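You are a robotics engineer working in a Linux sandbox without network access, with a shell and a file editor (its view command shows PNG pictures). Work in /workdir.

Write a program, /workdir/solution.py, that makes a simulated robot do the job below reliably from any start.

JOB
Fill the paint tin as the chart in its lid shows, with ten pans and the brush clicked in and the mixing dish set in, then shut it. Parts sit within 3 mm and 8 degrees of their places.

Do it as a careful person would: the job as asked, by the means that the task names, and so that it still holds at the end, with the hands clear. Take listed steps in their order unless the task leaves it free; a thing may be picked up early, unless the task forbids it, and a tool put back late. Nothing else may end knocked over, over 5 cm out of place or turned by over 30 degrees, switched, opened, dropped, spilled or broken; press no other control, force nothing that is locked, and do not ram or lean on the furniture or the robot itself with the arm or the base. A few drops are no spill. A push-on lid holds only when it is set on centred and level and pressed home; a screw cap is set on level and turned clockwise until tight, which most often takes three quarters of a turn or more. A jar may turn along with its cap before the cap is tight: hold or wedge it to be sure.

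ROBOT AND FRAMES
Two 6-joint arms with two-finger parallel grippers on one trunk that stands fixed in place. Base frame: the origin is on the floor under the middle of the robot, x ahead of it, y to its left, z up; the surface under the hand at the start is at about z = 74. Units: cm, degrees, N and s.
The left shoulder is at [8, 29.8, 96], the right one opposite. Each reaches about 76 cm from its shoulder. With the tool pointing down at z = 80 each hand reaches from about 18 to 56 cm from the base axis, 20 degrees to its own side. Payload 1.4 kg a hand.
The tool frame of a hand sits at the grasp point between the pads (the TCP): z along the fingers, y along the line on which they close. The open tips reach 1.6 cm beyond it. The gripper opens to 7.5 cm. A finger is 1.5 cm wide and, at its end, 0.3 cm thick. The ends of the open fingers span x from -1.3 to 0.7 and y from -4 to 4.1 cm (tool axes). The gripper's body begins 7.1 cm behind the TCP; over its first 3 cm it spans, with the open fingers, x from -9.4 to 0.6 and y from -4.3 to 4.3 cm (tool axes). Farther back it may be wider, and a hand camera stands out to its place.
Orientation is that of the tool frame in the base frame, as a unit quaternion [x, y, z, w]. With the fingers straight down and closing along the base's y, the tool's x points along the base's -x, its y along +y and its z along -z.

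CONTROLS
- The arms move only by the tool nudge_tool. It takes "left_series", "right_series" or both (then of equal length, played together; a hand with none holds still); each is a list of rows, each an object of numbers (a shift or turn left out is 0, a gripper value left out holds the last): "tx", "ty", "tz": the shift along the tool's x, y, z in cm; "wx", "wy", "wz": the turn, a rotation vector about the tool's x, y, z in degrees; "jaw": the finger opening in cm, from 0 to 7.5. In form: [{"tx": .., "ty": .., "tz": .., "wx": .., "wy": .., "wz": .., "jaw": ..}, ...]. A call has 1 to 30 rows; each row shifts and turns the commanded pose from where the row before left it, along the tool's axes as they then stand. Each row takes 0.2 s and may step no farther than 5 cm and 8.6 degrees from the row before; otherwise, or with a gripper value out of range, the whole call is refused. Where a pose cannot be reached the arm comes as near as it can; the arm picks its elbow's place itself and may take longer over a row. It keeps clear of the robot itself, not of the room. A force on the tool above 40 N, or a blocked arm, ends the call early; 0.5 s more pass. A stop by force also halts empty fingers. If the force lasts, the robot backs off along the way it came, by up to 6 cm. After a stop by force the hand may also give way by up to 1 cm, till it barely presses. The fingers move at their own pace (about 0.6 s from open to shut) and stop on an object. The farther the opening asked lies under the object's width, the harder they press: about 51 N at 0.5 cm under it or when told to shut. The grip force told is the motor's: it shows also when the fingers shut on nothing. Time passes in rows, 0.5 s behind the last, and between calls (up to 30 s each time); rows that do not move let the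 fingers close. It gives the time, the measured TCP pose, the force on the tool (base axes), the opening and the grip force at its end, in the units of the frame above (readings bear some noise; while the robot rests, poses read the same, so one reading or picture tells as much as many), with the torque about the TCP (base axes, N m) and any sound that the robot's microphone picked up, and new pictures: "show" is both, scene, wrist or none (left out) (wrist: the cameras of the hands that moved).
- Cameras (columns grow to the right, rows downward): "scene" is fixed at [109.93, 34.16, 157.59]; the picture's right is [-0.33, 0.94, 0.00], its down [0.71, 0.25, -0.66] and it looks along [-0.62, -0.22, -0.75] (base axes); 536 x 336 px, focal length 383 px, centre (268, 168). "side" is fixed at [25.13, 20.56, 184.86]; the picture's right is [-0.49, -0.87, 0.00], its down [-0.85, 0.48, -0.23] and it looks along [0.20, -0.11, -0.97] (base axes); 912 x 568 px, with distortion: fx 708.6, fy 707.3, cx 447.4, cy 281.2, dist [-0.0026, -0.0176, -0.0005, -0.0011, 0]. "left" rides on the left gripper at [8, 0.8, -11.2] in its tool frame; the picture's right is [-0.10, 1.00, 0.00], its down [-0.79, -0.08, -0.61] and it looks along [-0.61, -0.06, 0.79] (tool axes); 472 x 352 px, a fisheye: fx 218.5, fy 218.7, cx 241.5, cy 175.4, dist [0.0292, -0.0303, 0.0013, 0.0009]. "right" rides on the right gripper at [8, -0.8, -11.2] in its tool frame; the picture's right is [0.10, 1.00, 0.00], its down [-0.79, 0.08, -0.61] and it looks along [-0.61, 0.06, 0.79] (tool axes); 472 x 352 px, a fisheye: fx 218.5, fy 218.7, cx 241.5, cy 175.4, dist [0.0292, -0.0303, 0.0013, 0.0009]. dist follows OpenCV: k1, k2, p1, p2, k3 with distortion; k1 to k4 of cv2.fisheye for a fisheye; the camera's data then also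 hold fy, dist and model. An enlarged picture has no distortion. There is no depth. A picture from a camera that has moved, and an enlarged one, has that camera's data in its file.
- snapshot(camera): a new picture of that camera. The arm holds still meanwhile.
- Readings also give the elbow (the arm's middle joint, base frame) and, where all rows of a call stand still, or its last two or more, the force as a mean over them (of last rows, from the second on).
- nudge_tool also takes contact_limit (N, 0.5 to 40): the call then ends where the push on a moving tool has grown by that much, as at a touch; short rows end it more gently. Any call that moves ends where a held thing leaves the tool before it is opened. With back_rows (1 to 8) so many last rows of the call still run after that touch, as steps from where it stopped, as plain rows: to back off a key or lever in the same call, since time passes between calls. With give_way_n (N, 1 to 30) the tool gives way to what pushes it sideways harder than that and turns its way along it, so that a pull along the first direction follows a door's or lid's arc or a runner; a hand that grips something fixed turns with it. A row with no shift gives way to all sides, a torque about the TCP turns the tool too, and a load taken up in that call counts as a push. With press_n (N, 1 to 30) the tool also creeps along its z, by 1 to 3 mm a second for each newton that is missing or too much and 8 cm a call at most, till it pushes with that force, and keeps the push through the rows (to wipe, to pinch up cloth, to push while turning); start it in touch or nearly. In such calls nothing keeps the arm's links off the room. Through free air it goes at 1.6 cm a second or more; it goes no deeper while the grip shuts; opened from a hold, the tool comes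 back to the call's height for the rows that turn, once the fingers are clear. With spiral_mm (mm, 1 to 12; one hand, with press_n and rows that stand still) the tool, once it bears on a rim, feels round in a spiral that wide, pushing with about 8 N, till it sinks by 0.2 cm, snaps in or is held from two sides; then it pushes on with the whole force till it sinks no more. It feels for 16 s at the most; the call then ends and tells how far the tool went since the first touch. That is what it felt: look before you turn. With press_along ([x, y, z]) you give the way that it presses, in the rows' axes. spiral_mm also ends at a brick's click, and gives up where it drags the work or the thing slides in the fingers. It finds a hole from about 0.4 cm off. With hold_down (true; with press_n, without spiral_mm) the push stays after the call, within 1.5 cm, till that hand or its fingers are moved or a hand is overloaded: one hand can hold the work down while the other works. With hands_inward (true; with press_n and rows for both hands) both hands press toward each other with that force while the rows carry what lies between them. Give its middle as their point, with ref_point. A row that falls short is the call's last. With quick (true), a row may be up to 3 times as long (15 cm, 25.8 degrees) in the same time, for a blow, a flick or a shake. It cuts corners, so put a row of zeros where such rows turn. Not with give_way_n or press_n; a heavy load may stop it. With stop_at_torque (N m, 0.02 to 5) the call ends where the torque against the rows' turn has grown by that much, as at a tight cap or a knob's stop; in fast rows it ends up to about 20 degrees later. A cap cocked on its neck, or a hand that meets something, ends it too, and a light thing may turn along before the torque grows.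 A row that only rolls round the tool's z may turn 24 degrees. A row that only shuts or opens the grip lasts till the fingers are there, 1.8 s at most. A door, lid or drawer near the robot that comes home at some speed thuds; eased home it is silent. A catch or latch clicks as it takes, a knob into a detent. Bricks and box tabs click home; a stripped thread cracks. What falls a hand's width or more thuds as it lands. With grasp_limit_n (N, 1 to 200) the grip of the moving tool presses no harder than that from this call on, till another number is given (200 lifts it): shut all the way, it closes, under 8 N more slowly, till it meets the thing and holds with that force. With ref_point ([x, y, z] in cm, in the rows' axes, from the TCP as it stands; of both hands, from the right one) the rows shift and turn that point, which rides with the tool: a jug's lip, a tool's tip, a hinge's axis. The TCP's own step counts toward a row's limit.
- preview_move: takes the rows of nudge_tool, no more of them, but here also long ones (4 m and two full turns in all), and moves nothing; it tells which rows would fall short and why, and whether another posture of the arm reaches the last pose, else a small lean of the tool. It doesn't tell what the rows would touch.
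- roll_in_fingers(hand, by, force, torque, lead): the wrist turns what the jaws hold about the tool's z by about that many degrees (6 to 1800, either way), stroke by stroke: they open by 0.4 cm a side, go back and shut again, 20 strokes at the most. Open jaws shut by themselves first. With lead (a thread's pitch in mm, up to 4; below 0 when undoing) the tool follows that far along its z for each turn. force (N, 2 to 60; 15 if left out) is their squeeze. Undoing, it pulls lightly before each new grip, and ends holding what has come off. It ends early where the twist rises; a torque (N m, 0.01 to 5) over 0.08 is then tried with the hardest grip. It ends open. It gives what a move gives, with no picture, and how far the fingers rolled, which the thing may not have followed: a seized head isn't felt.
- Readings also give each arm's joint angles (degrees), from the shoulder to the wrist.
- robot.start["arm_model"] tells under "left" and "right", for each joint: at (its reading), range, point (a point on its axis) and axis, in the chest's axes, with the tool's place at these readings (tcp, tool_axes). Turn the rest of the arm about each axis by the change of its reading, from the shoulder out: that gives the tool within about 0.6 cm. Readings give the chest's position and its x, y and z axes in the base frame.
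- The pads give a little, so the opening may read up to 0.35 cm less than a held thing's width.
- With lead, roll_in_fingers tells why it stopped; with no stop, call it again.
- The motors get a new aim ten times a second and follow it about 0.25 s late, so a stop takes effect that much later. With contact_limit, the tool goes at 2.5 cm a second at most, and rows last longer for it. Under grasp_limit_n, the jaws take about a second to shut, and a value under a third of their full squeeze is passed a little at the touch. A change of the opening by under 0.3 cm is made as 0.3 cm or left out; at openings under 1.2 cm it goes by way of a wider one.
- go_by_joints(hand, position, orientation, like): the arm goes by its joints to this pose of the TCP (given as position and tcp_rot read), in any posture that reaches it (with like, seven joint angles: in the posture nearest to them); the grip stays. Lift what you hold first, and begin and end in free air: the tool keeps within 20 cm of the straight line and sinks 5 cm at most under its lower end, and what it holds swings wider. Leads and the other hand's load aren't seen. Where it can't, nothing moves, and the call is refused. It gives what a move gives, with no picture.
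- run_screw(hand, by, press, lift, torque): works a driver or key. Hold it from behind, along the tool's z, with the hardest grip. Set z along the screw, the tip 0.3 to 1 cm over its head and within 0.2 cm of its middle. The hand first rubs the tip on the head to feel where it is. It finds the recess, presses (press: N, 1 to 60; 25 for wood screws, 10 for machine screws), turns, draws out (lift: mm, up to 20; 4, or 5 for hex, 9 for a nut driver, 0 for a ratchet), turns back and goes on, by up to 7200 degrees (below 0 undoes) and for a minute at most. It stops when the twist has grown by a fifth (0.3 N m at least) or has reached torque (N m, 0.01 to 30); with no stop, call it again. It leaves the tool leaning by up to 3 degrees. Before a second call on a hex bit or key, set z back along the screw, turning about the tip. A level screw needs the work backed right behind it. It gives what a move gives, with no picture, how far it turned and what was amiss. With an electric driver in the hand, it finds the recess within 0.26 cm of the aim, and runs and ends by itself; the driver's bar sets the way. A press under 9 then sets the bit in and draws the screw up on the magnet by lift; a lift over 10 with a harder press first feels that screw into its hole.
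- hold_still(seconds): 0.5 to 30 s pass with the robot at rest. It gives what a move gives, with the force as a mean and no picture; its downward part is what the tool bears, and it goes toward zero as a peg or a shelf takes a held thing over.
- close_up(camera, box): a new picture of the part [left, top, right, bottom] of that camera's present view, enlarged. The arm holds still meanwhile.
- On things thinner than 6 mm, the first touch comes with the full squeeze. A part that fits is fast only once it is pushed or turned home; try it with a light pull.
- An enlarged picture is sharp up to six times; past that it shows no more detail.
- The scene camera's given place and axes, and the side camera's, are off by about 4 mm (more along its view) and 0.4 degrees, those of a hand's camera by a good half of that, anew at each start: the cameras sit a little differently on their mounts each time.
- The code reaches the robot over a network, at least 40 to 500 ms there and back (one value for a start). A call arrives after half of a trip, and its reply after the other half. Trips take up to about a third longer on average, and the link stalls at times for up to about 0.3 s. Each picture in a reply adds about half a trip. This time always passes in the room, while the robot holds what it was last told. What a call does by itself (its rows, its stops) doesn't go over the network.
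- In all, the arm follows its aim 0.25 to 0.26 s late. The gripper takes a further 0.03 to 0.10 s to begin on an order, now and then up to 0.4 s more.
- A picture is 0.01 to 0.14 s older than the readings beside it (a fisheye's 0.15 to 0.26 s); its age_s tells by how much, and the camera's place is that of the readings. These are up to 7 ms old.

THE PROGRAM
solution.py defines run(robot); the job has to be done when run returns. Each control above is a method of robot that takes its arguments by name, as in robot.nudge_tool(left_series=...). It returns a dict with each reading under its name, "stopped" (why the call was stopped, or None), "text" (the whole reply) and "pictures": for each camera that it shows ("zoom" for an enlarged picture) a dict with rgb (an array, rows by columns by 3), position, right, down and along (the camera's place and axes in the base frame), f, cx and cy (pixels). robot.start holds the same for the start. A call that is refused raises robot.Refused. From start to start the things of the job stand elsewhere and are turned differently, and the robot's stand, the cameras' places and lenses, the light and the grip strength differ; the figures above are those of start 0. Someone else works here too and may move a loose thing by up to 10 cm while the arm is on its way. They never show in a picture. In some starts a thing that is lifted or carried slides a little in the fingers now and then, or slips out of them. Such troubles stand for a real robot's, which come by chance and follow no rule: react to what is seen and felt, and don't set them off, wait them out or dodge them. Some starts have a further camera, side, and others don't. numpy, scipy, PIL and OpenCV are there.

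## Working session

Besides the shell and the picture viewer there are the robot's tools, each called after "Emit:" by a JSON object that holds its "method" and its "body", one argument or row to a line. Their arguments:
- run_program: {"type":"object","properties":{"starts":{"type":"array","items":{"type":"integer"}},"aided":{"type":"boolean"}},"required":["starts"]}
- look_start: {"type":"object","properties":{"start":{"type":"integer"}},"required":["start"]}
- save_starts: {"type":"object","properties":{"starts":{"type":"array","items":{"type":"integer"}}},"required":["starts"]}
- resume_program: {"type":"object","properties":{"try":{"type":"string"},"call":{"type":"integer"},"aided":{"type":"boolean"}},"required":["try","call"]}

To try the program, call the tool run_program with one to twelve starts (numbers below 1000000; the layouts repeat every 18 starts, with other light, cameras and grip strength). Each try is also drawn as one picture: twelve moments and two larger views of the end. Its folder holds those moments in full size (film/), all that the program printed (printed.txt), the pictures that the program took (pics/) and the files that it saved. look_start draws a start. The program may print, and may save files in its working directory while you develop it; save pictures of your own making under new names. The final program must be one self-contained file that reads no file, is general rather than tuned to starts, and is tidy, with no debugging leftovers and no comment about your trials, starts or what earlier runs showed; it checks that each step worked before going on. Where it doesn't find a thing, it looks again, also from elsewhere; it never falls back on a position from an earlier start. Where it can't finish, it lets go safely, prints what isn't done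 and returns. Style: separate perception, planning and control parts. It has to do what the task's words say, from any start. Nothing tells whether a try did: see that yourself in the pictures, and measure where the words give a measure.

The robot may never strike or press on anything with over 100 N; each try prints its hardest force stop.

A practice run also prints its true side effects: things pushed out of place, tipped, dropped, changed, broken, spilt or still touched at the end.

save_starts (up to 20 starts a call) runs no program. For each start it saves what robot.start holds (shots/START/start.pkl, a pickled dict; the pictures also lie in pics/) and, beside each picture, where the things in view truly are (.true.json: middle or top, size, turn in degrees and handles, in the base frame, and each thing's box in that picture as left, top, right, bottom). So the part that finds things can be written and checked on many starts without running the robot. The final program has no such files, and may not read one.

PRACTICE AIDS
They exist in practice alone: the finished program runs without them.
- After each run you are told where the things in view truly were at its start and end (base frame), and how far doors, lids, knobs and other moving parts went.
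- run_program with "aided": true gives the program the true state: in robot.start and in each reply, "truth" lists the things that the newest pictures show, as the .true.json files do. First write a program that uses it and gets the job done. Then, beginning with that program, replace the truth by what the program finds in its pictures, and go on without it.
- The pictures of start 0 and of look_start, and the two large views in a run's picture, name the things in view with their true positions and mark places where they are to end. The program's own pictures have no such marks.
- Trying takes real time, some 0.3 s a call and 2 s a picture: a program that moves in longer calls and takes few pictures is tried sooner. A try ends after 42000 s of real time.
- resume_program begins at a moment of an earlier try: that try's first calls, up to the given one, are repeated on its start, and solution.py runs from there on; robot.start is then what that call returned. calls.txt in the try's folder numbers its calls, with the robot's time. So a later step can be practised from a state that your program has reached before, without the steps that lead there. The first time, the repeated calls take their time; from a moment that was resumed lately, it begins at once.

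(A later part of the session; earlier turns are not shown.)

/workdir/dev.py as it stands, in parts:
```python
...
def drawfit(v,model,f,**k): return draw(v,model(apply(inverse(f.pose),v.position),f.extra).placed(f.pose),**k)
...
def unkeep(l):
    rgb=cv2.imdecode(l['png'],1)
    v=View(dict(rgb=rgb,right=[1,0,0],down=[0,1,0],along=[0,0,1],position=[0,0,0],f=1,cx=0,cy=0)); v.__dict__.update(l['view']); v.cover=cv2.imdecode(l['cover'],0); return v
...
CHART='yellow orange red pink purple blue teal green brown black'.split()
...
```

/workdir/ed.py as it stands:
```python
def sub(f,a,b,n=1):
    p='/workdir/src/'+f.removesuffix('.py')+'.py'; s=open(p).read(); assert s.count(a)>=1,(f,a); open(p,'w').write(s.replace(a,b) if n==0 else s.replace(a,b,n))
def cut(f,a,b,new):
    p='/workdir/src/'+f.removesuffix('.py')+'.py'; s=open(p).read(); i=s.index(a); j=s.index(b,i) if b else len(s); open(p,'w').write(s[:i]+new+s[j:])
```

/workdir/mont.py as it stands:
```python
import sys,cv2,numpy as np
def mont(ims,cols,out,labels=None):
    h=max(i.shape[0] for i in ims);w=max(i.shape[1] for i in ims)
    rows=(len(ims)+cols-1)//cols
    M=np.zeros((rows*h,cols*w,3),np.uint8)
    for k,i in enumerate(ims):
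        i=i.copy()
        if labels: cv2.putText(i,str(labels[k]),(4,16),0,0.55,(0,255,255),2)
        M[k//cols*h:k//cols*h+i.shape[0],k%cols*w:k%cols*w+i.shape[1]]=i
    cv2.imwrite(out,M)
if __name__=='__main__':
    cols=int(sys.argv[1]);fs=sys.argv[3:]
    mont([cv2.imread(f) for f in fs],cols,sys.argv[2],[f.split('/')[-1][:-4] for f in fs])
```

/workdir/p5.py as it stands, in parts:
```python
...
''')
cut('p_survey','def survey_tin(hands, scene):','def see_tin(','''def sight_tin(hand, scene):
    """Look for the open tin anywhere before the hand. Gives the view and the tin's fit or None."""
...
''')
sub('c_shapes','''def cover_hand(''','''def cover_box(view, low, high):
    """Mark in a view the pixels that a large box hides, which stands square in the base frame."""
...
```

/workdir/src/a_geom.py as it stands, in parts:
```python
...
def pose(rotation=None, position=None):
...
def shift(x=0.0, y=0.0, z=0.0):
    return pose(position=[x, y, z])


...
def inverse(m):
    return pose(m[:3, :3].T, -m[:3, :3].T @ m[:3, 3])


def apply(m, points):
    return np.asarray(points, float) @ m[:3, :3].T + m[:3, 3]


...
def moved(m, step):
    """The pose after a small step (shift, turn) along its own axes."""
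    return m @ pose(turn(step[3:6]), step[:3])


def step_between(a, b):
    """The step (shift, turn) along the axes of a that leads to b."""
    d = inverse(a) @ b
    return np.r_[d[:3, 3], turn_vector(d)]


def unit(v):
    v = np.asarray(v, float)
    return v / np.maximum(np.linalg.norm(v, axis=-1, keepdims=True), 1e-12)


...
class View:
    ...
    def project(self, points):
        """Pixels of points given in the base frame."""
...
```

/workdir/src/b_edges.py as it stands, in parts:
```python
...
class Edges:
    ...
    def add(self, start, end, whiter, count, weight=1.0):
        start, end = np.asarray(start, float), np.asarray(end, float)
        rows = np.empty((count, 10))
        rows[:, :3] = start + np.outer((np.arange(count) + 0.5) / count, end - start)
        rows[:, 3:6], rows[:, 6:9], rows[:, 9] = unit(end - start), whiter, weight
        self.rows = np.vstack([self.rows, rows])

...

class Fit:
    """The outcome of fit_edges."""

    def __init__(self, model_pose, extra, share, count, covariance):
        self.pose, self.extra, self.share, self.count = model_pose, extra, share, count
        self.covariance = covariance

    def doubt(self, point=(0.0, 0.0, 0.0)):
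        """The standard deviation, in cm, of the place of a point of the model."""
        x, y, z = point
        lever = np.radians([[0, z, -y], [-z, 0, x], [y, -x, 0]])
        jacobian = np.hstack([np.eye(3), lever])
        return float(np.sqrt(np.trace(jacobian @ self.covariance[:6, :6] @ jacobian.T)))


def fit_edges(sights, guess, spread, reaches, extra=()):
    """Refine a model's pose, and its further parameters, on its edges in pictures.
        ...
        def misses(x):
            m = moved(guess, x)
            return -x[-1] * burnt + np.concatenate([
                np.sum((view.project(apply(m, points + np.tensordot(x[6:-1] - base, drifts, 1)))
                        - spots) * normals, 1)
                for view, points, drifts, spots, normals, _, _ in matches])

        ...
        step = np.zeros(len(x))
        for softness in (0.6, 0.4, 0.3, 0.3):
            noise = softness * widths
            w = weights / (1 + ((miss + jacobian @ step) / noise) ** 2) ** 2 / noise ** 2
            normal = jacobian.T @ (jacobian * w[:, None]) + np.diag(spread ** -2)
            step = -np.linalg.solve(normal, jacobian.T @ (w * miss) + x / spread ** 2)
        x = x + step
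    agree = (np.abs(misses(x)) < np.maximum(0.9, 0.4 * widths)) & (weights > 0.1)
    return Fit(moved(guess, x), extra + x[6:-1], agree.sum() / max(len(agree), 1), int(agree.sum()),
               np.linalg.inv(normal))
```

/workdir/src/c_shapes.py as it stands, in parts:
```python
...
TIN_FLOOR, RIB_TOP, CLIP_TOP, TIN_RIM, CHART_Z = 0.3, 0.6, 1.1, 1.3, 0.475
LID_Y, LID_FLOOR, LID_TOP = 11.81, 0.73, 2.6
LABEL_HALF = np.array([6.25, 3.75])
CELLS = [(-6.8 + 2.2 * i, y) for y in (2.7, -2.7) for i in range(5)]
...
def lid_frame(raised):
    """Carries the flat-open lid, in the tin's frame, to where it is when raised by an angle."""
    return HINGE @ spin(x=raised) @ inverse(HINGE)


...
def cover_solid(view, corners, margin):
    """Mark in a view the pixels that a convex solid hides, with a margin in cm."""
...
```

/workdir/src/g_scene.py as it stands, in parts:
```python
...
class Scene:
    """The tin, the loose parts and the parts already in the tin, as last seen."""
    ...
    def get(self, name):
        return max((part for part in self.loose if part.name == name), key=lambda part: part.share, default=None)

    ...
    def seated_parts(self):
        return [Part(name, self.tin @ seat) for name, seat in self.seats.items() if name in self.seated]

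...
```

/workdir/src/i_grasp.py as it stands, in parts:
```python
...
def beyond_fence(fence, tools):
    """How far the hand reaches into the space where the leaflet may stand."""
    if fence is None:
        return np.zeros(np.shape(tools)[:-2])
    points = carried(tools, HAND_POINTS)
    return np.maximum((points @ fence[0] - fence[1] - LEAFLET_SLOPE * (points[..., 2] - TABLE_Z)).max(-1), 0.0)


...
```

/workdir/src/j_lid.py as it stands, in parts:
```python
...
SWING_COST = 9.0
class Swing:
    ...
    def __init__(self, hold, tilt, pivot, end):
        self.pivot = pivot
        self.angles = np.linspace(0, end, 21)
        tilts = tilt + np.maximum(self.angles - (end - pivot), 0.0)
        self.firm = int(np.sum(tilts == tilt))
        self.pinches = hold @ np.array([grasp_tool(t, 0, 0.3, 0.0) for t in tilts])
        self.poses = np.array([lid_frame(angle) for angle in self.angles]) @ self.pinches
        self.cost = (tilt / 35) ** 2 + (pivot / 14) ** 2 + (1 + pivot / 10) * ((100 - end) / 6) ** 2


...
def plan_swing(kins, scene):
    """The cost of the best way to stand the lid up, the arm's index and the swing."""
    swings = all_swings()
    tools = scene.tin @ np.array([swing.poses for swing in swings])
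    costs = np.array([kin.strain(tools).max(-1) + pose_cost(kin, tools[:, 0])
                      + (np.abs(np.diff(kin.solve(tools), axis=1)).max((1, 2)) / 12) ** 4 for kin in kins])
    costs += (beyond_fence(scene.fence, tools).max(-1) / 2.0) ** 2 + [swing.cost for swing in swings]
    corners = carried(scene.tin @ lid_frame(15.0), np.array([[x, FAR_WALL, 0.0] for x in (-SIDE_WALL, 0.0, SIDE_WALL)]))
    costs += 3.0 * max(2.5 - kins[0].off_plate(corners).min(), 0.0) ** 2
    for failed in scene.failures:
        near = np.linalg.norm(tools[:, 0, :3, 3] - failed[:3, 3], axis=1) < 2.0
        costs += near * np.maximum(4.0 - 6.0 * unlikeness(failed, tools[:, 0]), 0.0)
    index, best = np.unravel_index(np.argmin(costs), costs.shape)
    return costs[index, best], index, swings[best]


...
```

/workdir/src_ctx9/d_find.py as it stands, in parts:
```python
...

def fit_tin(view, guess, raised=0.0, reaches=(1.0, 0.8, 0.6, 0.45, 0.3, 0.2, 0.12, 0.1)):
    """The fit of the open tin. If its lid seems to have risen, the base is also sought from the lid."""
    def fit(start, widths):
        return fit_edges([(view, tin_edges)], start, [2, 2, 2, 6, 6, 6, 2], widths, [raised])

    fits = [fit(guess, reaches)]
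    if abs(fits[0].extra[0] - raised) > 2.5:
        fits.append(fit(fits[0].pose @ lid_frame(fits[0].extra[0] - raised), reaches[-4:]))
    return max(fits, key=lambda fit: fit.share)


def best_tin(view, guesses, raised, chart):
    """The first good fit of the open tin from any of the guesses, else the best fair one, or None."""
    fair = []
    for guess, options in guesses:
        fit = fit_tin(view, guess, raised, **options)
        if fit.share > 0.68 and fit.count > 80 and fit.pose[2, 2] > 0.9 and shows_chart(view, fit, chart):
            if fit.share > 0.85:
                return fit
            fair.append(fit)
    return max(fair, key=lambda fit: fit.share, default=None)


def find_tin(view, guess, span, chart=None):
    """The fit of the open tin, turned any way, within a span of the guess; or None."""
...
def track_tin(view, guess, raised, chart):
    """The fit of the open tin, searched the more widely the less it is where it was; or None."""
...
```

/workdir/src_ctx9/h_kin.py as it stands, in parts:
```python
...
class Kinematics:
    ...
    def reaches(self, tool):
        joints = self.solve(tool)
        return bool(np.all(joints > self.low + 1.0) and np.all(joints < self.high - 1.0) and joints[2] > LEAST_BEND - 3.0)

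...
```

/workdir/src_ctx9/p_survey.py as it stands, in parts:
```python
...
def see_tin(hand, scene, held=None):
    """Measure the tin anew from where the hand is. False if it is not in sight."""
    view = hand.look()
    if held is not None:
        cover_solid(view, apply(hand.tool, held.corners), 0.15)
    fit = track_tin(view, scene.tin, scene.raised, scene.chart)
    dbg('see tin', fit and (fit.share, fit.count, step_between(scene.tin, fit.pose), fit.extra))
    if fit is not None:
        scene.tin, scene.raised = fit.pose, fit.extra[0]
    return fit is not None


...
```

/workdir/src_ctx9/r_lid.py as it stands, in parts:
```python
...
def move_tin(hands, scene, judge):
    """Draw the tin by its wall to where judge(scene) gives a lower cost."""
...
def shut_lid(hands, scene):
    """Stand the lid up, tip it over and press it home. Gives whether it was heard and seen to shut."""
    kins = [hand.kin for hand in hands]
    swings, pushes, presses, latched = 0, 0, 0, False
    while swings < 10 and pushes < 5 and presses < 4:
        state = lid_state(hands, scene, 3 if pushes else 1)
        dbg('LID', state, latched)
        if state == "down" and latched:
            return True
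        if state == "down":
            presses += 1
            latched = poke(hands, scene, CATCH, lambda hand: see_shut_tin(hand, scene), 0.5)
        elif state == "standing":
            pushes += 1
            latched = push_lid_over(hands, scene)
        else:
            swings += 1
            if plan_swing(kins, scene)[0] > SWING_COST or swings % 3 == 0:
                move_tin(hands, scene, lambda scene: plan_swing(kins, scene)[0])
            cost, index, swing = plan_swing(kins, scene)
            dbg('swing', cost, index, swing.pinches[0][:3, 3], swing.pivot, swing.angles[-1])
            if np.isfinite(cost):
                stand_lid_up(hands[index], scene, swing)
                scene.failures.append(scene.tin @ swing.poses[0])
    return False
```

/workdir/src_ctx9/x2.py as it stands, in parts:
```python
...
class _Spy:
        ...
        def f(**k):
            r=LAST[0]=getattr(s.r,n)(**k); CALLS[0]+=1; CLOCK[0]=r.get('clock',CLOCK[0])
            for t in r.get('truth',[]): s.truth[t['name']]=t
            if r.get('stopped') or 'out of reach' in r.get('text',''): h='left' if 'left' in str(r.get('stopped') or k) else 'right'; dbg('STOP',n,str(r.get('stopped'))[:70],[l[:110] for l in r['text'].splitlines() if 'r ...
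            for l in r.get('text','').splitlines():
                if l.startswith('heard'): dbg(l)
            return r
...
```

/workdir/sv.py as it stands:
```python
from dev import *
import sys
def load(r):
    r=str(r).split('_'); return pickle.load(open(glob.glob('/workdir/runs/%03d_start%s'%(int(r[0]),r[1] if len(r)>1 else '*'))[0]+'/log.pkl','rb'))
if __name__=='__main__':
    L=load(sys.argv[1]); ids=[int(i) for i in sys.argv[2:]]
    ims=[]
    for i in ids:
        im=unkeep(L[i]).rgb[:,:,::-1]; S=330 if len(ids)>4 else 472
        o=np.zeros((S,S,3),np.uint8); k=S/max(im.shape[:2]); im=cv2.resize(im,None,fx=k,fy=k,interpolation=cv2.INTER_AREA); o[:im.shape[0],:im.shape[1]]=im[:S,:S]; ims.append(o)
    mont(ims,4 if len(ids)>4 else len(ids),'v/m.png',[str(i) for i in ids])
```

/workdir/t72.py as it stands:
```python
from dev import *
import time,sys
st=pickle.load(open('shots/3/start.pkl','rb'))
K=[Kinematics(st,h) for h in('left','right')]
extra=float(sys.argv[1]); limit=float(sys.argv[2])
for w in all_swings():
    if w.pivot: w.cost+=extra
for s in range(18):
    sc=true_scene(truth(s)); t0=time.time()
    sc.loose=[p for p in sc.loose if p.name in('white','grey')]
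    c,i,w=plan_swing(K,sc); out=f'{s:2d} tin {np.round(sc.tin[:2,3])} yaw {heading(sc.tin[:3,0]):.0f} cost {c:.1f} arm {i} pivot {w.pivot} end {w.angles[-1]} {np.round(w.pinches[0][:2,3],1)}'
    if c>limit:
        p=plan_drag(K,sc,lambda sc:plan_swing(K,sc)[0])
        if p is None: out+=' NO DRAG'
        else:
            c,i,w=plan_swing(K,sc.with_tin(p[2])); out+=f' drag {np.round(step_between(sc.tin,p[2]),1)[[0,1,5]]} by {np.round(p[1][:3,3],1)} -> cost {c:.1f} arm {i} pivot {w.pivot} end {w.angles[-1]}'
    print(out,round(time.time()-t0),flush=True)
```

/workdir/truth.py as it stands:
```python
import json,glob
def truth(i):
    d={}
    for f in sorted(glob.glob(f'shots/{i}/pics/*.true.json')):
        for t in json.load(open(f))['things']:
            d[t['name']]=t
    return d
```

View /workdir/v/m.png

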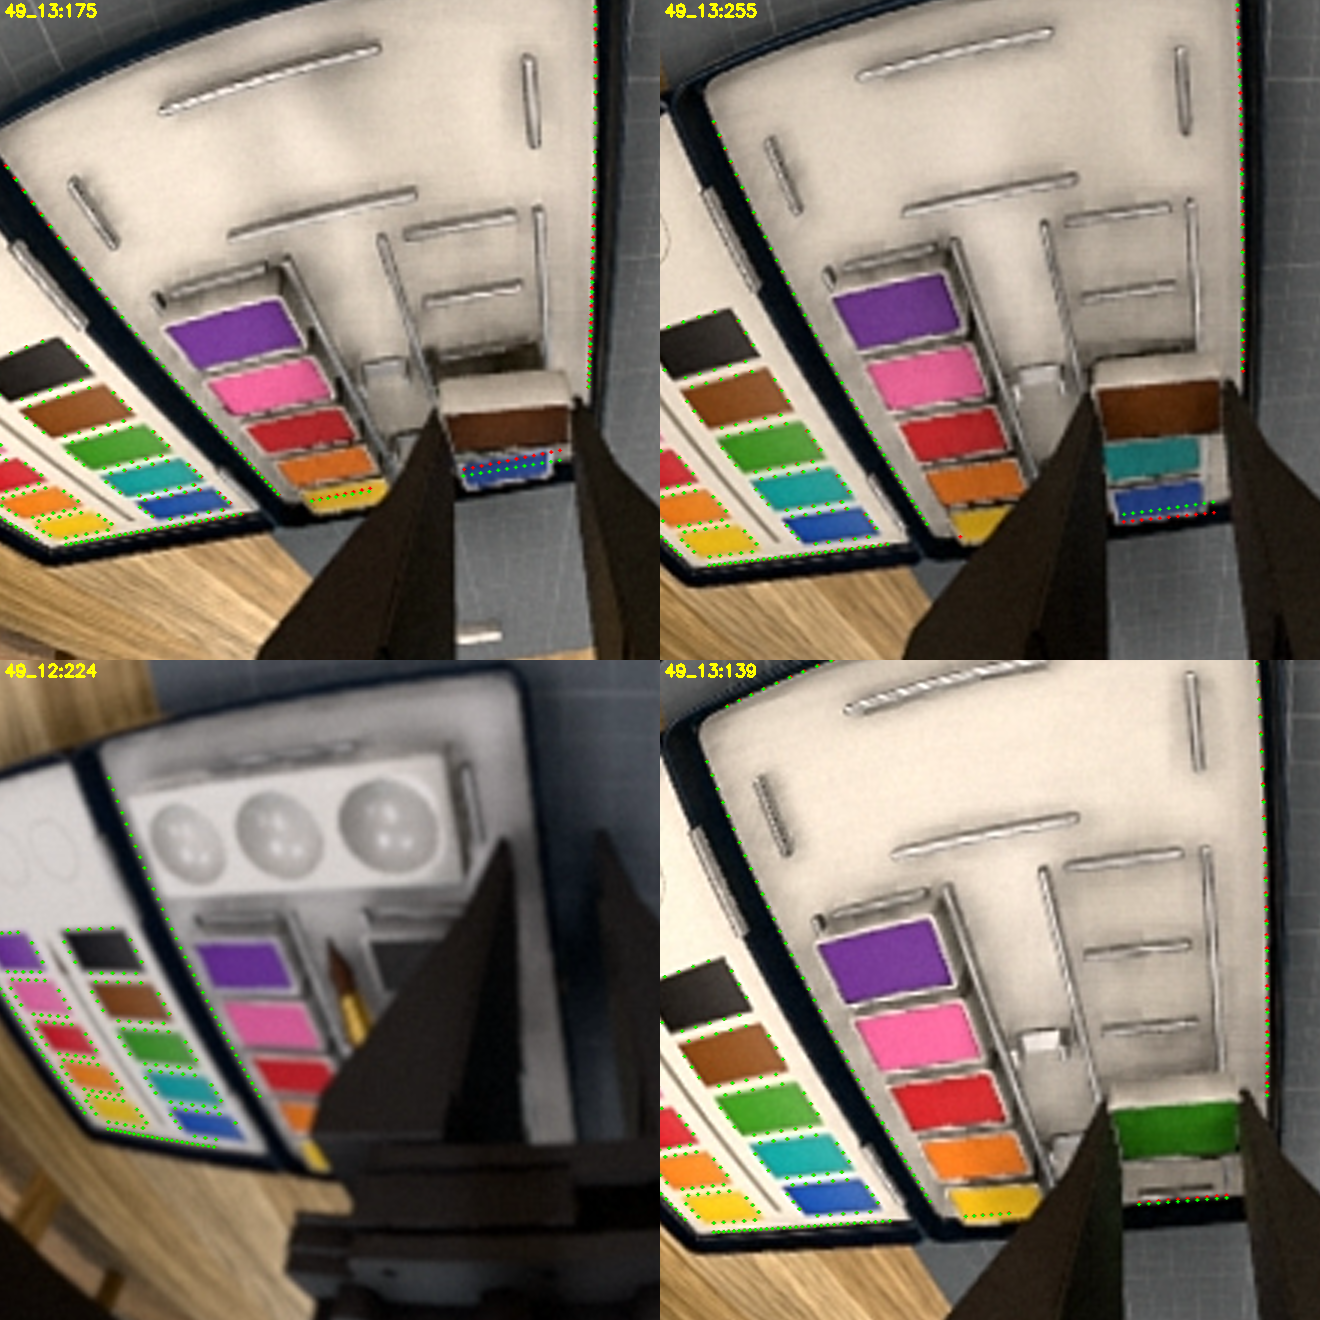

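```bash
cd /workdir && cp -r src src_ctx12
python3 - <<'EOF'
from ed import *
cut('d_find','def fit_tin(','def best_tin(','''def fit_tin(view, guess, raised=0.0, reaches=(1.0, 0.8, 0.6, 0.45, 0.3, 0.2, 0.12, 0.1)):
    """The fit of the open tin. Its lid is taken to lie flat, unless a raised lid fits clearly better."""
    def fit(start, angle, play, widths):
        return fit_edges([(view, tin_edges)], start, [2, 2, 2, 6, 6, 6, play], widths, [angle])

    free = fit(guess, raised, 2.0, reaches)
    flat = fit(free.pose @ lid_frame(free.extra[0] - FLAT_LID), FLAT_LID, 0.35, reaches[-4:])
    return free if free.count > flat.count + 10 else flat


''')
sub('c_shapes','LID_Y, LID_FLOOR, LID_TOP = 11.81, 0.73, 2.6\n','LID_Y, LID_FLOOR, LID_TOP, FLAT_LID = 11.81, 0.73, 2.6, 0.3\n')
sub('p_survey','''        cover_solid(view, apply(hand.tool, held.corners), 0.15)
    fit = track''','''        cover_solid(view, apply(hand.tool, held.corners), 0.15)
    for part in scene.seated_parts():
        cover_solid(view, part.corners, 0.15)
    fit = track''')
EOF
sed -n 1,20p ed.py; grep -n "def shows_chart" -A22 src/*.py; grep -n "def read_chart" -B22 -A22 src/e_parts.py | head -90
```

```text
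def sub(f,a,b,n=1):
    p='/workdir/src/'+f.removesuffix('.py')+'.py'; s=open(p).read(); assert s.count(a)>=1,(f,a); open(p,'w').write(s.replace(a,b) if n==0 else s.replace(a,b,n))
def cut(f,a,b,new):
    p='/workdir/src/'+f.removesuffix('.py')+'.py'; s=open(p).read(); i=s.index(a); j=s.index(b,i) if b else len(s); open(p,'w').write(s[:i]+new+s[j:])
src/e_parts.py:105:def shows_chart(view, fit, chart):
src/e_parts.py-106-    """Whether most patches in sight have the colours that they should have at this fit."""
src/e_parts.py-107-    if chart is None:
src/e_parts.py-108-        return True
src/e_parts.py-109-    agree = [list(PAINTS)[int(cost.argmin())] == name
src/e_parts.py-110-             for name, cost in zip(chart, chart_costs(view, fit)) if cost is not None]
src/e_parts.py-111-    return sum(agree) >= 0.5 * len(agree)
src/e_parts.py-112-
src/e_parts.py-113-
src/e_parts.py-114-def paint_outlines(view, scale):
src/e_parts.py-115-    """Corners of four-sided patches, as large as a pan's paint, that a white rim encloses."""
src/e_parts.py-116-    white = cv2.GaussianBlur(view.rgb.min(axis=2), (0, 0), 0.7).astype(np.float32)
src/e_parts.py-117-    size = int(0.8 * scale) | 1
src/e_parts.py-118-    white /= cv2.blur(cv2.dilate(white, np.ones((size, size))), (size, size)) + 1.0
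src/e_parts.py-119-    rgb = cv2.GaussianBlur(view.rgb, (0, 0), 0.7).astype(np.float32)
src/e_parts.py-120-    greyness = rgb.min(axis=2) / (rgb.max(axis=2) + 15.0)
src/e_parts.py-121-    masks = [white < level for level in (0.35, 0.45, 0.55, 0.65, 0.73, 0.8, 0.87)]
src/e_parts.py-122-    masks += [greyness < level for level in (0.35, 0.5, 0.65)]
src/e_parts.py-123-    found = []
src/e_parts.py-124-    for mask in masks:
src/e_parts.py-125-        for contour in cv2.findContours(mask.astype(np.uint8), cv2.RETR_LIST, cv2.CHAIN_APPROX_SIMPLE)[0]:
src/e_parts.py-126-            area = -cv2.contourArea(contour, oriented=True)
src/e_parts.py-127-            if not 0.6 < area / scale ** 2 < 9.0:
74-    paint = np.median(view.colours(view.project(apply(pan, face_points(0.55, 1.1, 0.47)))), 0)
75-    rim = np.concatenate([np.linspace(a, b, 8) for a, b, _ in rectangle_sides([0, 0, 0.5], 0.9, 1.45, 0.2)])
76-    white = lighter_half(view.colours(view.project(apply(pan, rim))))
77-    return list(PAINTS)[int(np.argmin(colour_costs(paint, white)))]
78-
79-
80-def chart_costs(view, fit):
81-    """For each of CELLS, how badly each paint explains its patch in the lid; None if out of sight."""
82-    costs = []
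83-    for x, y in CELLS:
84-        patch = fit.pose @ lid_frame(fit.extra[0]) @ shift(x, LID_Y + y, CHART_Z)
85-        inside = apply(patch, face_points(0.55, 1.2, 0.0))
86-        beside = np.concatenate([apply(patch, face_points(0.6, 0.05, 0.0) + [0, end, 0]) for end in (-2.0, 2.0)])
87-        seen = view.in_sight(inside), view.in_sight(beside)
88-        if min(seen[0].mean(), seen[1].mean()) < 0.4:
89-            costs.append(None)
90-            continue
91-        colours, whites = (view.colours(view.project(points[keep])) for points, keep in zip((inside, beside), seen))
92-        costs.append(colour_costs(np.median(colours, 0), lighter_half(whites)))
93-    return costs
94-
95-
96:def read_chart(view, fit):
97-    """The paint that the chart shows for each of CELLS; None if that is unclear."""
98-    costs = chart_costs(view, fit)
99-    if fit.share < 0.85 or fit.count < 270 or any(cost is None for cost in costs):
100-        return None
101-    cells, paints = linear_sum_assignment(costs)
102-    return [list(PAINTS)[i] for i in paints] if np.array(costs)[cells, paints].max() < 18 else None
103-
104-
105-def shows_chart(view, fit, chart):
106-    """Whether most patches in sight have the colours that they should have at this fit."""
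107-    if chart is None:
108-        return True
109-    agree = [list(PAINTS)[int(cost.argmin())] == name
110-             for name, cost in zip(chart, chart_costs(view, fit)) if cost is not None]
111-    return sum(agree) >= 0.5 * len(agree)
112-
113-
114-def paint_outlines(view, scale):
115-    """Corners of four-sided patches, as large as a pan's paint, that a white rim encloses."""
116-    white = cv2.GaussianBlur(view.rgb.min(axis=2), (0, 0), 0.7).astype(np.float32)
117-    size = int(0.8 * scale) | 1
118-    white /= cv2.blur(cv2.dilate(white, np.ones((size, size))), (size, size)) + 1.0
```

```bash
cd /workdir && cat > t75.py <<'EOF'
from dev import *
from sv import load
import sys,re,time
new_fit=fit_tin
def old_fit(view, guess, raised=0.0, reaches=(1.0, 0.8, 0.6, 0.45, 0.3, 0.2, 0.12, 0.1)):
    def fit(start, widths):
        return fit_edges([(view, tin_edges)], start, [2, 2, 2, 6, 6, 6, 2], widths, [raised])
    fits = [fit(guess, reaches)]
    if abs(fits[0].extra[0] - raised) > 2.5:
        fits.append(fit(fits[0].pose @ lid_frame(fits[0].extra[0] - raised), reaches[-4:]))
    return max(fits, key=lambda fit: fit.share)
for r in sys.argv[1:]:
    L=load(r); sc=Scene(); sc.chart=CHART; old=None; rows=[]; t0=time.time()
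    for i,l in enumerate(L[:700]):
        notes=l['notes']
        if any(n.startswith('see tin (') for n in notes):
            v=unkeep(l)
            if sc.tin is None:
                ahead=v.position+8*unit(v.pose[:3,2]*[1,1,0]); f=find_tin(v,shift(*(ahead[:2]-[0,5.9]),74.8),16.0,CHART)
                if f is None: continue
                sc.tin=f.pose; old=f
            fit_tin=old_fit; o=track_tin(v,old.pose,old.extra[0],CHART)
            for p in sc.seated_parts(): cover_solid(v,p.corners,0.15)
            fit_tin=new_fit; f=track_tin(v,sc.tin,sc.raised,CHART)
            if f is None or o is None: print(r,i,'LOST',f is None,o is None)
            if o: old=o
            if f: sc.tin,sc.raised=f.pose,f.extra[0]
            if f and o:
                d=apply(inverse(o.pose)@f.pose,[-2,-2.7,1])-[-2,-2.7,1]
                rows.append((i,len(sc.seated),o.extra[0],f.extra[0],o.share,f.share,*d))
        for n in notes:
            m=re.match(r'DONE (\w+) \w+ True',n)
            if m: sc.seated.add(m[1])
    R=np.array(rows); P=lambda v:np.round(np.percentile(v,[0,5,25,50,75,95,100]),2)
    print(r,len(R),round(time.time()-t0),'s\n old',P(R[:,2]),'\n new',P(R[:,3]),'\n share',P(R[:,4]),P(R[:,5]))
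    ok=np.abs(R[:,2]-.3)<.6; print(' agree dxy',P(np.hypot(R[ok,6],R[ok,7])),'dz',P(R[ok,8]))
    print(' outliers',[(int(a[0]),round(a[2],1),round(a[3],1)) for a in R if abs(a[3]-.3)>1.2][:30],flush=True)
EOF
python3 t75.py 49_13 40_11 39_8 32_4 > v/a.txt & python3 t75.py 45_7 49_12 40_7 40_10 > v/b.txt; wait; cat v/a.txt v/b.txt
```

```text
49_13 182 24 s
 old [-0.48  0.01  0.23  0.3   0.45  0.58  3.92] 
 new [-0.21  0.05  0.27  0.31  0.44  0.52  3.18] 
 share [0.71 0.88 0.95 0.97 1.   1.   1.  ] [0.79 0.9  0.99 1.   1.   1.   1.  ]
 agree dxy [0.   0.   0.   0.   0.01 0.03 0.23] dz [-0.14 -0.03 -0.    0.    0.01  0.02  0.08]
 outliers [(360, np.float64(3.1), np.float64(3.2)), (395, np.float64(2.9), np.float64(2.9))]
40_11 114 15 s
 old [-0.01  0.11  0.2   0.29  0.38  0.49  2.94] 
 new [0.01 0.12 0.2  0.29 0.39 1.37 5.21] 
 share [0.7  0.83 0.91 0.98 1.   1.   1.  ] [0.73 0.88 0.92 0.98 1.   1.   1.  ]
 agree dxy [0.   0.   0.   0.   0.   0.01 0.05] dz [-0.11 -0.01 -0.    0.    0.    0.01  0.74]
 outliers [(264, np.float64(2.9), np.float64(2.9)), (265, np.float64(2.4), np.float64(4.7)), (266, np.float64(0.2), np.float64(5.2)), (267, np.float64(0.4), np.float64(5.2)), (270, np.float64(2.9), np.float64(2.9)), (271, np.float64(-0.0), np.float64(4.4))]
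39_8 142 15 s
 old [-0.09  0.08  0.22  0.44  7.15  7.38  7.47] 
 new [0.01 0.09 0.26 0.41 7.15 7.37 7.47] 
 share [0.81 0.9  0.97 0.98 1.   1.   1.  ] [0.88 0.96 0.99 1.   1.   1.   1.  ]
 agree dxy [0.   0.   0.   0.   0.01 0.04 0.34] dz [-0.36 -0.02 -0.    0.    0.01  0.03  0.07]
 outliers [(57, np.float64(4.9), np.float64(4.9)), (59, np.float64(4.8), np.float64(4.8)), (61, np.float64(4.8), np.float64(4.8)), (62, np.float64(5.2), np.float64(5.2)), (63, np.float64(5.1), np.float64(5.1)), (68, np.float64(4.8), np.float64(4.8)), (70, np.float64(4.8), np.float64(4.8)), (72, np.float64(4.8), np.float64(4.8)), (74, np.float64(4.8), np.float64(4.8)), (76, np.float64(4.8), np.float64(4.8)), (78, np.float64(4.8), np.float64(4.8)), (79, np.float64(4.3), np.float64(4.3)), (80, np.float64(5.4), np.float64(5.4)), (85, np.float64(5.4), np.float64(5.4)), (87, np.float64(5.3), np.float64(5.3)), (89, np.float64(5.3), np.float64(5.3)), (90, np.float64(5.3), np.float64(5.3)), (91, np.float64(6.6), np.float64(6.6)), (96, np.float64(6.6), np.float64(6.6)), (98, np.float64(6.5), np.float64(6.5)), (100, np.float64(6.5), np.float64(6.6)), (101, np.float64(7.2), np.float64(7.2)), (102, np.float64(7.3), np.float64(7.3)), (103, np.float64(7.3), np.float64(7.3)), (105, np.float64(7.3), np.float64(7.3)), (106, np.float64(7.4), np.float64(7.4)), (107, np.float64(7.4), np.float64(7.4)), (108, np.float64(7.2), np.float64(7.2)), (110, np.float64(7.3), np.float64(7.3)), (112, np.float64(7.3), np.float64(7.3))]
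32_4 145 14 s
 old [-0.1   0.06  0.18  0.29  0.35  0.42  0.94] 
 new [-0.04  0.11  0.19  0.29  0.34  0.39  0.77] 
 share [0.81 0.9  0.94 0.96 0.98 1.   1.  ] [0.8  0.94 0.96 0.98 1.   1.   1.  ]
 agree dxy [0.   0.   0.   0.   0.   0.02 0.08] dz [-0.21 -0.02 -0.   -0.    0.    0.01  0.07]
 outliers []
45_7 203 20 s
 old [-2.45  0.14  0.3   0.37  0.49  0.62  0.68] 
 new [-0.68  0.14  0.3   0.37  0.49  0.63  2.98] 
 share [0.73 0.9  0.95 0.97 1.   1.   1.  ] [0.8  0.96 0.99 1.   1.   1.   1.  ]
 agree dxy [0.   0.   0.   0.   0.   0.01 0.05] dz [-0.1  -0.02 -0.   -0.    0.    0.01  0.03]
 outliers [(539, np.float64(-2.4), np.float64(3.0))]
49_12 89 8 s
 old [-3.1   0.05  0.2   0.27  0.45  0.52  0.83] 
 new [-3.46  0.12  0.23  0.28  0.44  0.51  0.61] 
 share [0.79 0.9  0.96 0.97 1.   1.   1.  ] [0.87 0.95 0.99 1.   1.   1.   1.  ]
 agree dxy [0.   0.   0.   0.   0.   0.11 0.15] dz [-0.12 -0.02 -0.   -0.    0.    0.07  0.13]
 outliers [(217, np.float64(-0.8), np.float64(-1.6)), (218, np.float64(-3.1), np.float64(-3.5))]
40_7 105 9 s
 old [-0.06  0.1   0.31  0.44  0.53  0.62  3.12] 
 new [-0.03  0.21  0.32  0.44  0.53  0.61  0.74] 
 share [0.87 0.94 0.96 0.97 1.   1.   1.  ] [0.95 0.97 1.   1.   1.   1.   1.  ]
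 agree dxy [0.   0.   0.   0.   0.   0.01 0.11] dz [-0.06 -0.02 -0.   -0.    0.    0.01  0.01]
 outliers []
40_10 109 12 s
 old [-0.07  0.03  0.22  0.33  0.49  2.09  2.89] 
 new [-0.07  0.08  0.24  0.32  0.45  0.57  2.78] 
 share [0.83 0.9  0.94 0.97 1.   1.   1.  ] [0.9  0.93 0.98 1.   1.   1.   1.  ]
 agree dxy [0.   0.   0.   0.   0.   0.02 0.8 ] dz [-1.73 -0.02 -0.01 -0.    0.    0.01  0.27]
 outliers [(251, np.float64(2.6), np.float64(2.6)), (253, np.float64(2.8), np.float64(2.8))]
```

```bash
cd /workdir && cat > t74.py <<'EOF'
from dev import *
from sv import load
import sys
ims=[];names=[];cache={}
for a in sys.argv[1:]:
    r,i=a.split(':'); L=cache.get(r) or cache.setdefault(r,load(r)); v=unkeep(L[int(i)])
    ahead=v.position+8*unit(v.pose[:3,2]*[1,1,0])
    f=find_tin(v,shift(*(ahead[:2]-[0,5.9]),74.8),16.0,CHART)
    sc=Scene(); sc.chart=CHART; sc.tin=f.pose; sc.seated=set(sc.seats)
    for p in sc.seated_parts(): cover_solid(v,p.corners,0.15)
    f=fit_edges([(v,tin_edges)],f.pose,[2,2,2,6,6,6,2],(0.25,0.2,0.12,0.1),f.extra)
    lid=f.pose@lid_frame(f.extra[0]-0.3)
    g=fit_edges([(v,tin_edges)],lid,[2,2,2,6,6,6,.35],(0.25,0.2,0.12,0.1),[0.3])
    print(a,'free',round(f.share,3),f.count,f.extra,'rigid',round(g.share,3),g.count,'step',np.round(step_between(f.pose,g.pose),2),'eye',apply(inverse(g.pose),v.position).round(1), 'doubt',round(f.doubt((0,-2.7,1)),3),round(g.doubt((0,-2.7,1)),3))
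    im=drawfit(v,tin_edges,f,S=3,col=(255,0,0),rad=20); im=drawfit(v,tin_edges,g,S=3,im=im,col=(0,255,0),rad=20)
    c=(v.project(apply(g.pose,[0,1,0]))*3).astype(int); x0,y0=np.clip(c-300,0,[im.shape[1]-600,im.shape[0]-600])
    ims.append(im[y0:y0+600,x0:x0+600,::-1].copy()); names.append(a)
mont(ims,2,'v/m.png',names)
EOF
python3 t74.py 49_13:360 40_11:266 49_12:218 40_10:253
```

```text
49_13:360 free 0.992 263 [0.158] rigid 0.992 263 step [ 0.   -0.    0.01 -0.14 -0.    0.  ] eye [ 9.1 25.2 10.4] doubt 0.285 0.062Traceback (most recent call last):
  File "/workdir/t74.py", line 9, in <module>
    sc=Scene(); sc.chart=CHART; sc.tin=f.pose; sc.seated=set(sc.seats)
                                       ^^^^^^
AttributeError: 'NoneType' object has no attribute 'pose'
```

View /workdir/v/m.png

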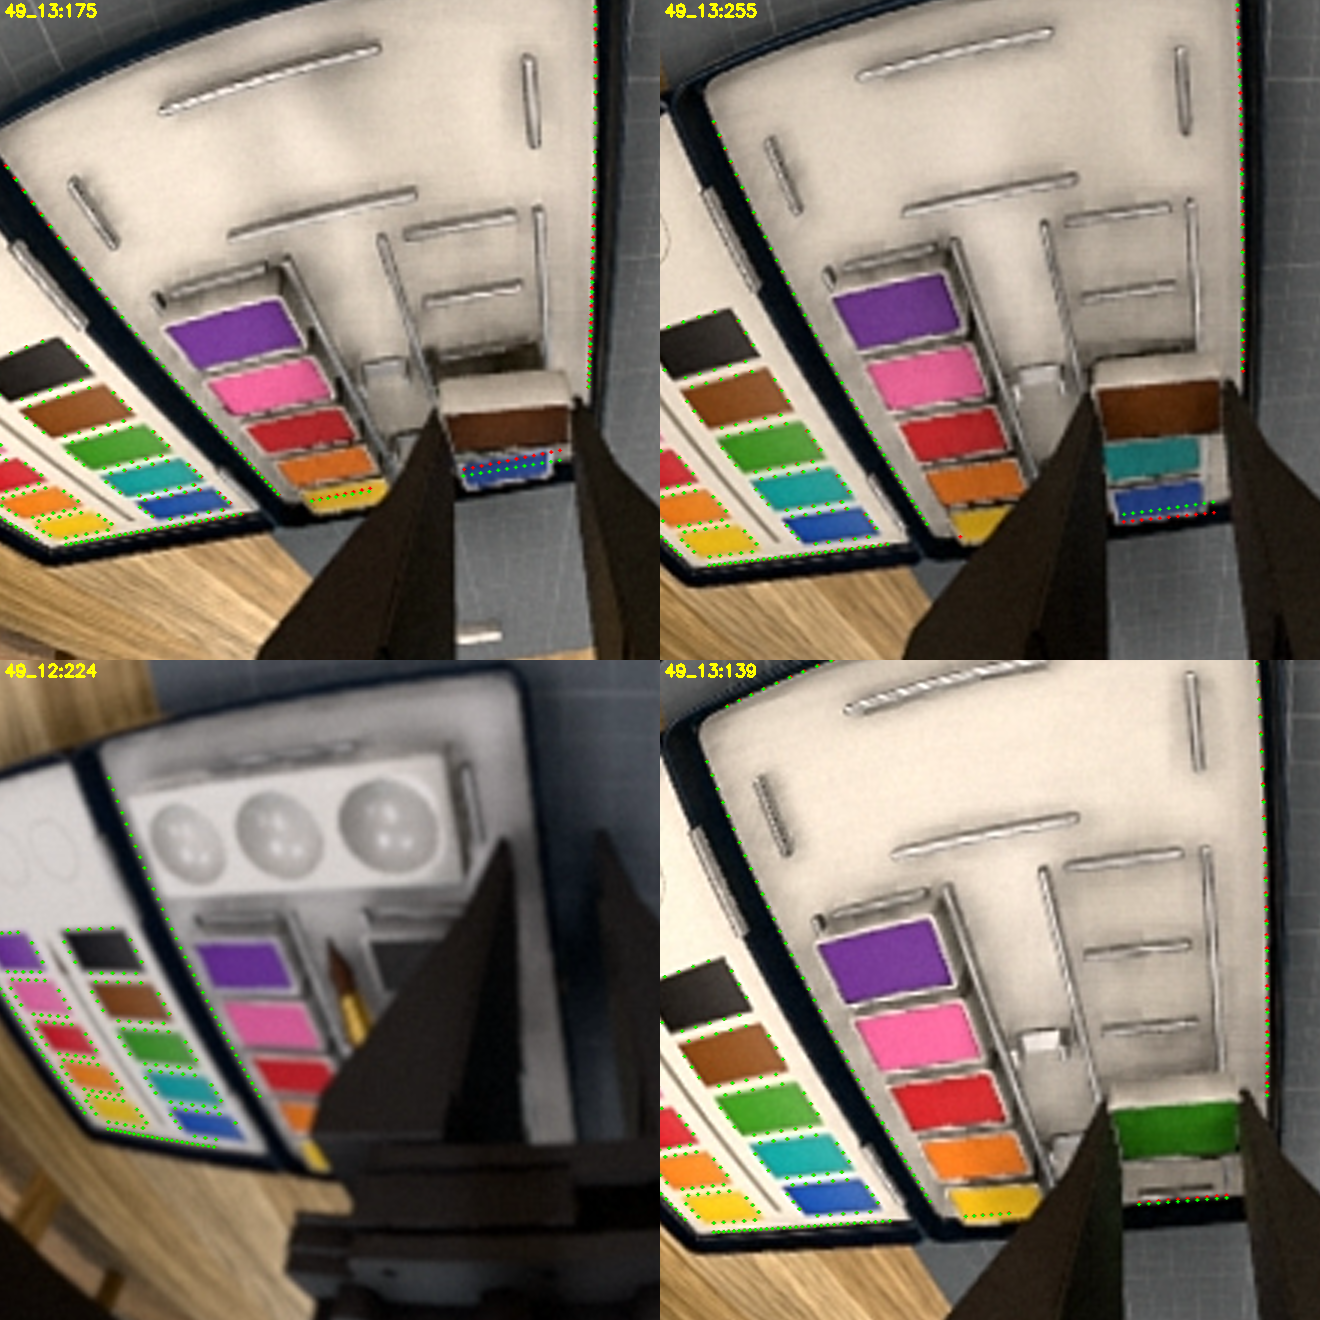

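```bash
cd /workdir && python3 - <<'EOF'
from ed import *
sub('d_find','return free if free.count > flat.count + 10 else flat','return free if free.extra[0] > 1.0 and free.strays + 10 < flat.strays else flat')
cut('b_edges','class Fit:','    def doubt','''class Fit:
    """The outcome of fit_edges: count edge points agree with the picture, strays do not."""

    def __init__(self, model_pose, extra, agree, covariance):
        self.pose, self.extra, self.covariance = model_pose, extra, covariance
        self.count, self.strays = int(np.sum(agree)), int(np.sum(~agree))
        self.share = self.count / max(len(agree), 1)

''')
cut('b_edges','    return Fit(moved(guess, x)',None,'    return Fit(moved(guess, x), extra + x[6:-1], agree, np.linalg.inv(normal))\n')
EOF
grep -n "Fit(" src/*.py
sed -i "s/(int(a\[0\]),round(a\[2\],1),round(a\[3\],1))/(int(a[0]),float(round(a[2],1)),float(round(a[3],1)))/" t75.py
python3 t75.py 49_13 40_11 39_8 > v/a.txt & python3 t75.py 45_7 49_12 40_10 40_9 > v/b.txt; wait; cat v/a.txt v/b.txt | cut -c1-250
```

```text
src/b_edges.py:148:    return Fit(moved(guess, x), extra + x[6:-1], agree, np.linalg.inv(normal))
49_13 182 27 s
 old [-0.48  0.01  0.23  0.31  0.45  0.67  3.92] 
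 new [-0.21  0.05  0.27  0.31  0.44  0.54  3.18] 
 share [0.71 0.88 0.95 0.97 1.   1.   1.  ] [0.79 0.92 0.99 1.   1.   1.   1.  ]
 agree dxy [0.   0.   0.   0.   0.01 0.03 0.23] dz [-0.14 -0.03 -0.    0.    0.01  0.02  0.08]
 outliers [(339, 2.8, 2.9), (360, 3.1, 3.2), (395, 2.9, 2.9)]
40_11 114 17 s
 old [-0.01  0.11  0.2   0.29  0.38  0.48  2.94] 
 new [0.03 0.11 0.2  0.29 0.37 0.51 4.36] 
 share [0.7  0.82 0.91 0.98 1.   1.   1.  ] [0.73 0.88 0.93 0.98 1.   1.   1.  ]
 agree dxy [0.   0.   0.   0.   0.   0.01 0.03] dz [-0.11 -0.01 -0.   -0.    0.    0.    0.65]
 outliers [(264, 2.9, 2.9), (270, 2.9, 2.9), (271, -0.0, 4.4)]
39_8 142 15 s
 old [-0.09  0.08  0.22  0.44  7.15  7.38  7.47] 
 new [0.01 0.09 0.26 0.41 7.15 7.37 7.47] 
 share [0.81 0.9  0.97 0.98 1.   1.   1.  ] [0.88 0.96 0.99 1.   1.   1.   1.  ]
 agree dxy [0.   0.   0.   0.   0.01 0.04 0.34] dz [-0.36 -0.02 -0.    0.    0.01  0.03  0.07]
 outliers [(57, 4.9, 4.9), (59, 4.8, 4.8), (61, 4.8, 4.8), (62, 5.2, 5.2), (63, 5.1, 5.1), (68, 4.8, 4.8), (70, 4.8, 4.8), (72, 4.8, 4.8), (74, 4.8, 4.8), (76, 4.8, 4.8), (78, 4.8, 4.8), (79, 4.3, 4.3), (80, 5.4, 5.4), (85, 5.4, 5.4), (87, 5.3, 5.3),
45_7 203 21 s
 old [-0.29  0.14  0.3   0.37  0.49  0.62  2.79] 
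 new [-0.18  0.14  0.3   0.37  0.49  0.63  2.98] 
 share [0.73 0.9  0.96 0.97 1.   1.   1.  ] [0.8  0.96 0.99 1.   1.   1.   1.  ]
 agree dxy [0.   0.   0.   0.   0.   0.01 0.14] dz [-0.09 -0.02 -0.   -0.    0.    0.01  0.03]
 outliers [(539, 2.8, 3.0)]
49_12 89 9 s
 old [-0.    0.06  0.2   0.27  0.45  0.52  0.83] 
 new [0.03 0.14 0.23 0.28 0.44 0.51 0.61] 
 share [0.79 0.9  0.96 0.97 1.   1.   1.  ] [0.87 0.95 0.99 1.   1.   1.   1.  ]
 agree dxy [0.   0.   0.   0.   0.   0.11 0.15] dz [-0.12 -0.02 -0.   -0.    0.    0.07  0.13]
 outliers []
40_10 109 12 s
 old [-0.07  0.03  0.22  0.35  0.5   2.12  2.89] 
 new [-0.07  0.08  0.24  0.31  0.43  0.57  2.6 ] 
 share [0.83 0.9  0.94 0.97 1.   1.   1.  ] [0.87 0.93 0.98 1.   1.   1.   1.  ]
 agree dxy [0.   0.   0.   0.   0.   0.02 0.8 ] dz [-1.73 -0.02 -0.   -0.    0.    0.01  0.27]
 outliers [(251, 2.6, 2.6)]
40_9 292 28 s
 old [-0.34  0.03  0.15  0.32  0.43  0.53  2.91] 
 new [-0.03  0.11  0.22  0.31  0.41  0.5   0.57] 
 share [0.77 0.89 0.95 0.96 0.98 1.   1.  ] [0.86 0.94 0.99 1.   1.   1.   1.  ]
 agree dxy [0.   0.   0.   0.   0.   0.02 0.1 ] dz [-0.09 -0.03 -0.   -0.    0.    0.02  0.06]
 outliers []
```

```bash
cd /workdir && python3 - <<'EOF'
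from ed import *
sub('j_lid','''        self.cost = (tilt / 35) ** 2 + (pivot / 14) ** 2 + (1 + pivot / 10) * ((100 - end) / 6) ** 2
''','''        self.cost = (tilt / 35) ** 2 + (pivot / 14) ** 2 + (1 + pivot / 10) * ((100 - end) / 6) ** 2 + 3.5 * (pivot > 0)
''')
sub('j_lid','''    costs += (beyond_fence(scene.fence, tools).max(-1) / 2.0) ** 2 + [swing.cost for swing in swings]
''','''    costs += (beyond_fence(scene.fence, tools).max(-1) / 2.0) ** 2
    costs += [swing.cost + 6.0 * scene.misses["pivot"] * (swing.pivot > 0) for swing in swings]
''')
sub('r_lid','''            if plan_swing(kins, scene)[0] > SWING_COST or swings % 3 == 0:
                move_tin(hands, scene, lambda scene: plan_swing(kins, scene)[0])
''','''            for limit in (0.0 if swings % 3 == 0 else SWING_COST, 2 * SWING_COST):
                if plan_swing(kins, scene)[0] > limit:
                    move_tin(hands, scene, lambda scene: plan_swing(kins, scene)[0])
''')
sub('r_lid','''                scene.failures.append(scene.tin @ swing.poses[0])
''','''                scene.failures.append(scene.tin @ swing.poses[0])
                scene.misses["pivot"] += swing.pivot > 0
''')
EOF
python3 t72.py 0 9; python3 build.py src/x2.py; cat build.py
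```

```text
 0 tin [44. 14.] yaw 58 cost 3.5 arm 1 pivot 0 end 100.0 [ 3.7 17.6] 0
 1 tin [31. 27.] yaw 45 cost 23.2 arm 0 pivot 0 end 90.0 [ 8.8 11.8] drag [  0.4  -2.5 -28. ] by [-4.6 -5.8  2.2] -> cost 2.8 arm 0 pivot 0 end 100.0 1
 2 tin [44.  6.] yaw 2 cost 8.1 arm 0 pivot 20 end 100.0 [-8.8 11.8] 0
 3 tin [41. 19.] yaw -133 cost 3.5 arm 1 pivot 0 end 100.0 [ 0.8 17.6] 0
 4 tin [52. 13.] yaw -170 cost 6.3 arm 0 pivot 0 end 90.0 [-3.7 17.6] 0
 5 tin [40. 10.] yaw -171 cost 21.4 arm 1 pivot 30 end 90.0 [ 8.8 11.8] drag [ -2.8   0.7 -28. ] by [-4.4 -5.8  2.2] -> cost 1.4 arm 0 pivot 0 end 100.0 1
 6 tin [42. 12.] yaw 14 cost 7.3 arm 0 pivot 20 end 100.0 [-8.8 11.8] 0
 7 tin [45.  7.] yaw 87 cost 41.6 arm 0 pivot 60 end 90.0 [ 8.8 11.3] drag [ -2.5  -3.8 -28. ] by [-4.9 -5.8  2.3] -> cost 7.3 arm 1 pivot 0 end 90.0 1
 8 tin [47.  9.] yaw 94 cost 34.4 arm 0 pivot 50 end 90.0 [ 8.8 11.4] drag [ 2.5 -3.8 28. ] by [ 4.7 -5.8  2.2] -> cost 10.3 arm 0 pivot 30 end 100.0 1
 9 tin [53.  9.] yaw 91 cost inf arm 0 pivot 30 end 90.0 [-8.8 11.2] drag [ -4.9   2.6 -56. ] by [-8.8 12.1  2.4] -> cost 1.9 arm 1 pivot 0 end 100.0 1
10 tin [43. 14.] yaw 91 cost 29.3 arm 0 pivot 70 end 100.0 [ 8.8 11.2] drag [ -2.8  -3.8 -28. ] by [ 4.6 -5.8  2.2] -> cost 6.0 arm 1 pivot 0 end 90.0 1
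11 tin [39. -7.] yaw -5 cost 20.9 arm 0 pivot 30 end 90.0 [-8.8 11.8] drag [ 7.3  1.1 28. ] by [-4.6 -5.8  2.2] -> cost 3.3 arm 1 pivot 0 end 90.0 1
12 tin [44. 10.] yaw 94 cost 26.9 arm 0 pivot 60 end 100.0 [ 8.8 11.3] drag [  1.4  -4.1 -28. ] by [ 4.6 -5.8  2.2] -> cost 7.8 arm 1 pivot 0 end 90.0 1
13 tin [48.  9.] yaw 93 cost 31.8 arm 0 pivot 40 end 90.0 [ 8.8 11.6] drag [ 2.5 -3.8 28. ] by [ 4.7 -5.8  2.2] -> cost 10.9 arm 0 pivot 30 end 100.0 1
14 tin [51.  9.] yaw 112 cost 21.0 arm 0 pivot 30 end 90.0 [ 8.8 11.8] drag [ 2.8  0.7 28. ] by [ 4.7 -5.8  2.2] -> cost 4.5 arm 0 pivot 0 end 90.0 1
15 tin [48.  7.] yaw -90 cost inf arm 0 pivot 30 end 90.0 [-8.8 11.2] drag [ -2.8  -3.8 -28. ] by [-4.6 -5.8  2.2] -> cost 4.0 arm 1 pivot 0 end 90.0 1
16 tin [48.  2.] yaw -90 cost inf arm 0 pivot 30 end 90.0 [-8.8 11.2] drag [ -2.8  -3.8 -28. ] by [-4.6 -5.8  2.2] -> cost 4.1 arm 1 pivot 0 end 90.0 1
17 tin [48. 12.] yaw -90 cost inf arm 0 pivot 30 end 90.0 [-8.8 11.2] drag [ -2.8  -3.8 -28. ] by [-4.6 -5.8  2.2] -> cost 2.6 arm 1 pivot 0 end 100.0 1
import glob,sys,re
s=''.join(open(f).read().rstrip('\n')+'\n\n\n' for f in sorted(glob.glob('/workdir/src/[a-w]_*.py')))
if len(sys.argv)==1: s=''.join(l for l in s.splitlines(True) if not l.lstrip().startswith('dbg('))
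for f in sys.argv[1:]: s+=open(f).read()+'\n'
compile(s,'solution.py','exec')
open('/workdir/solution.py','w').write(s.rstrip('\n')+'\n')
```

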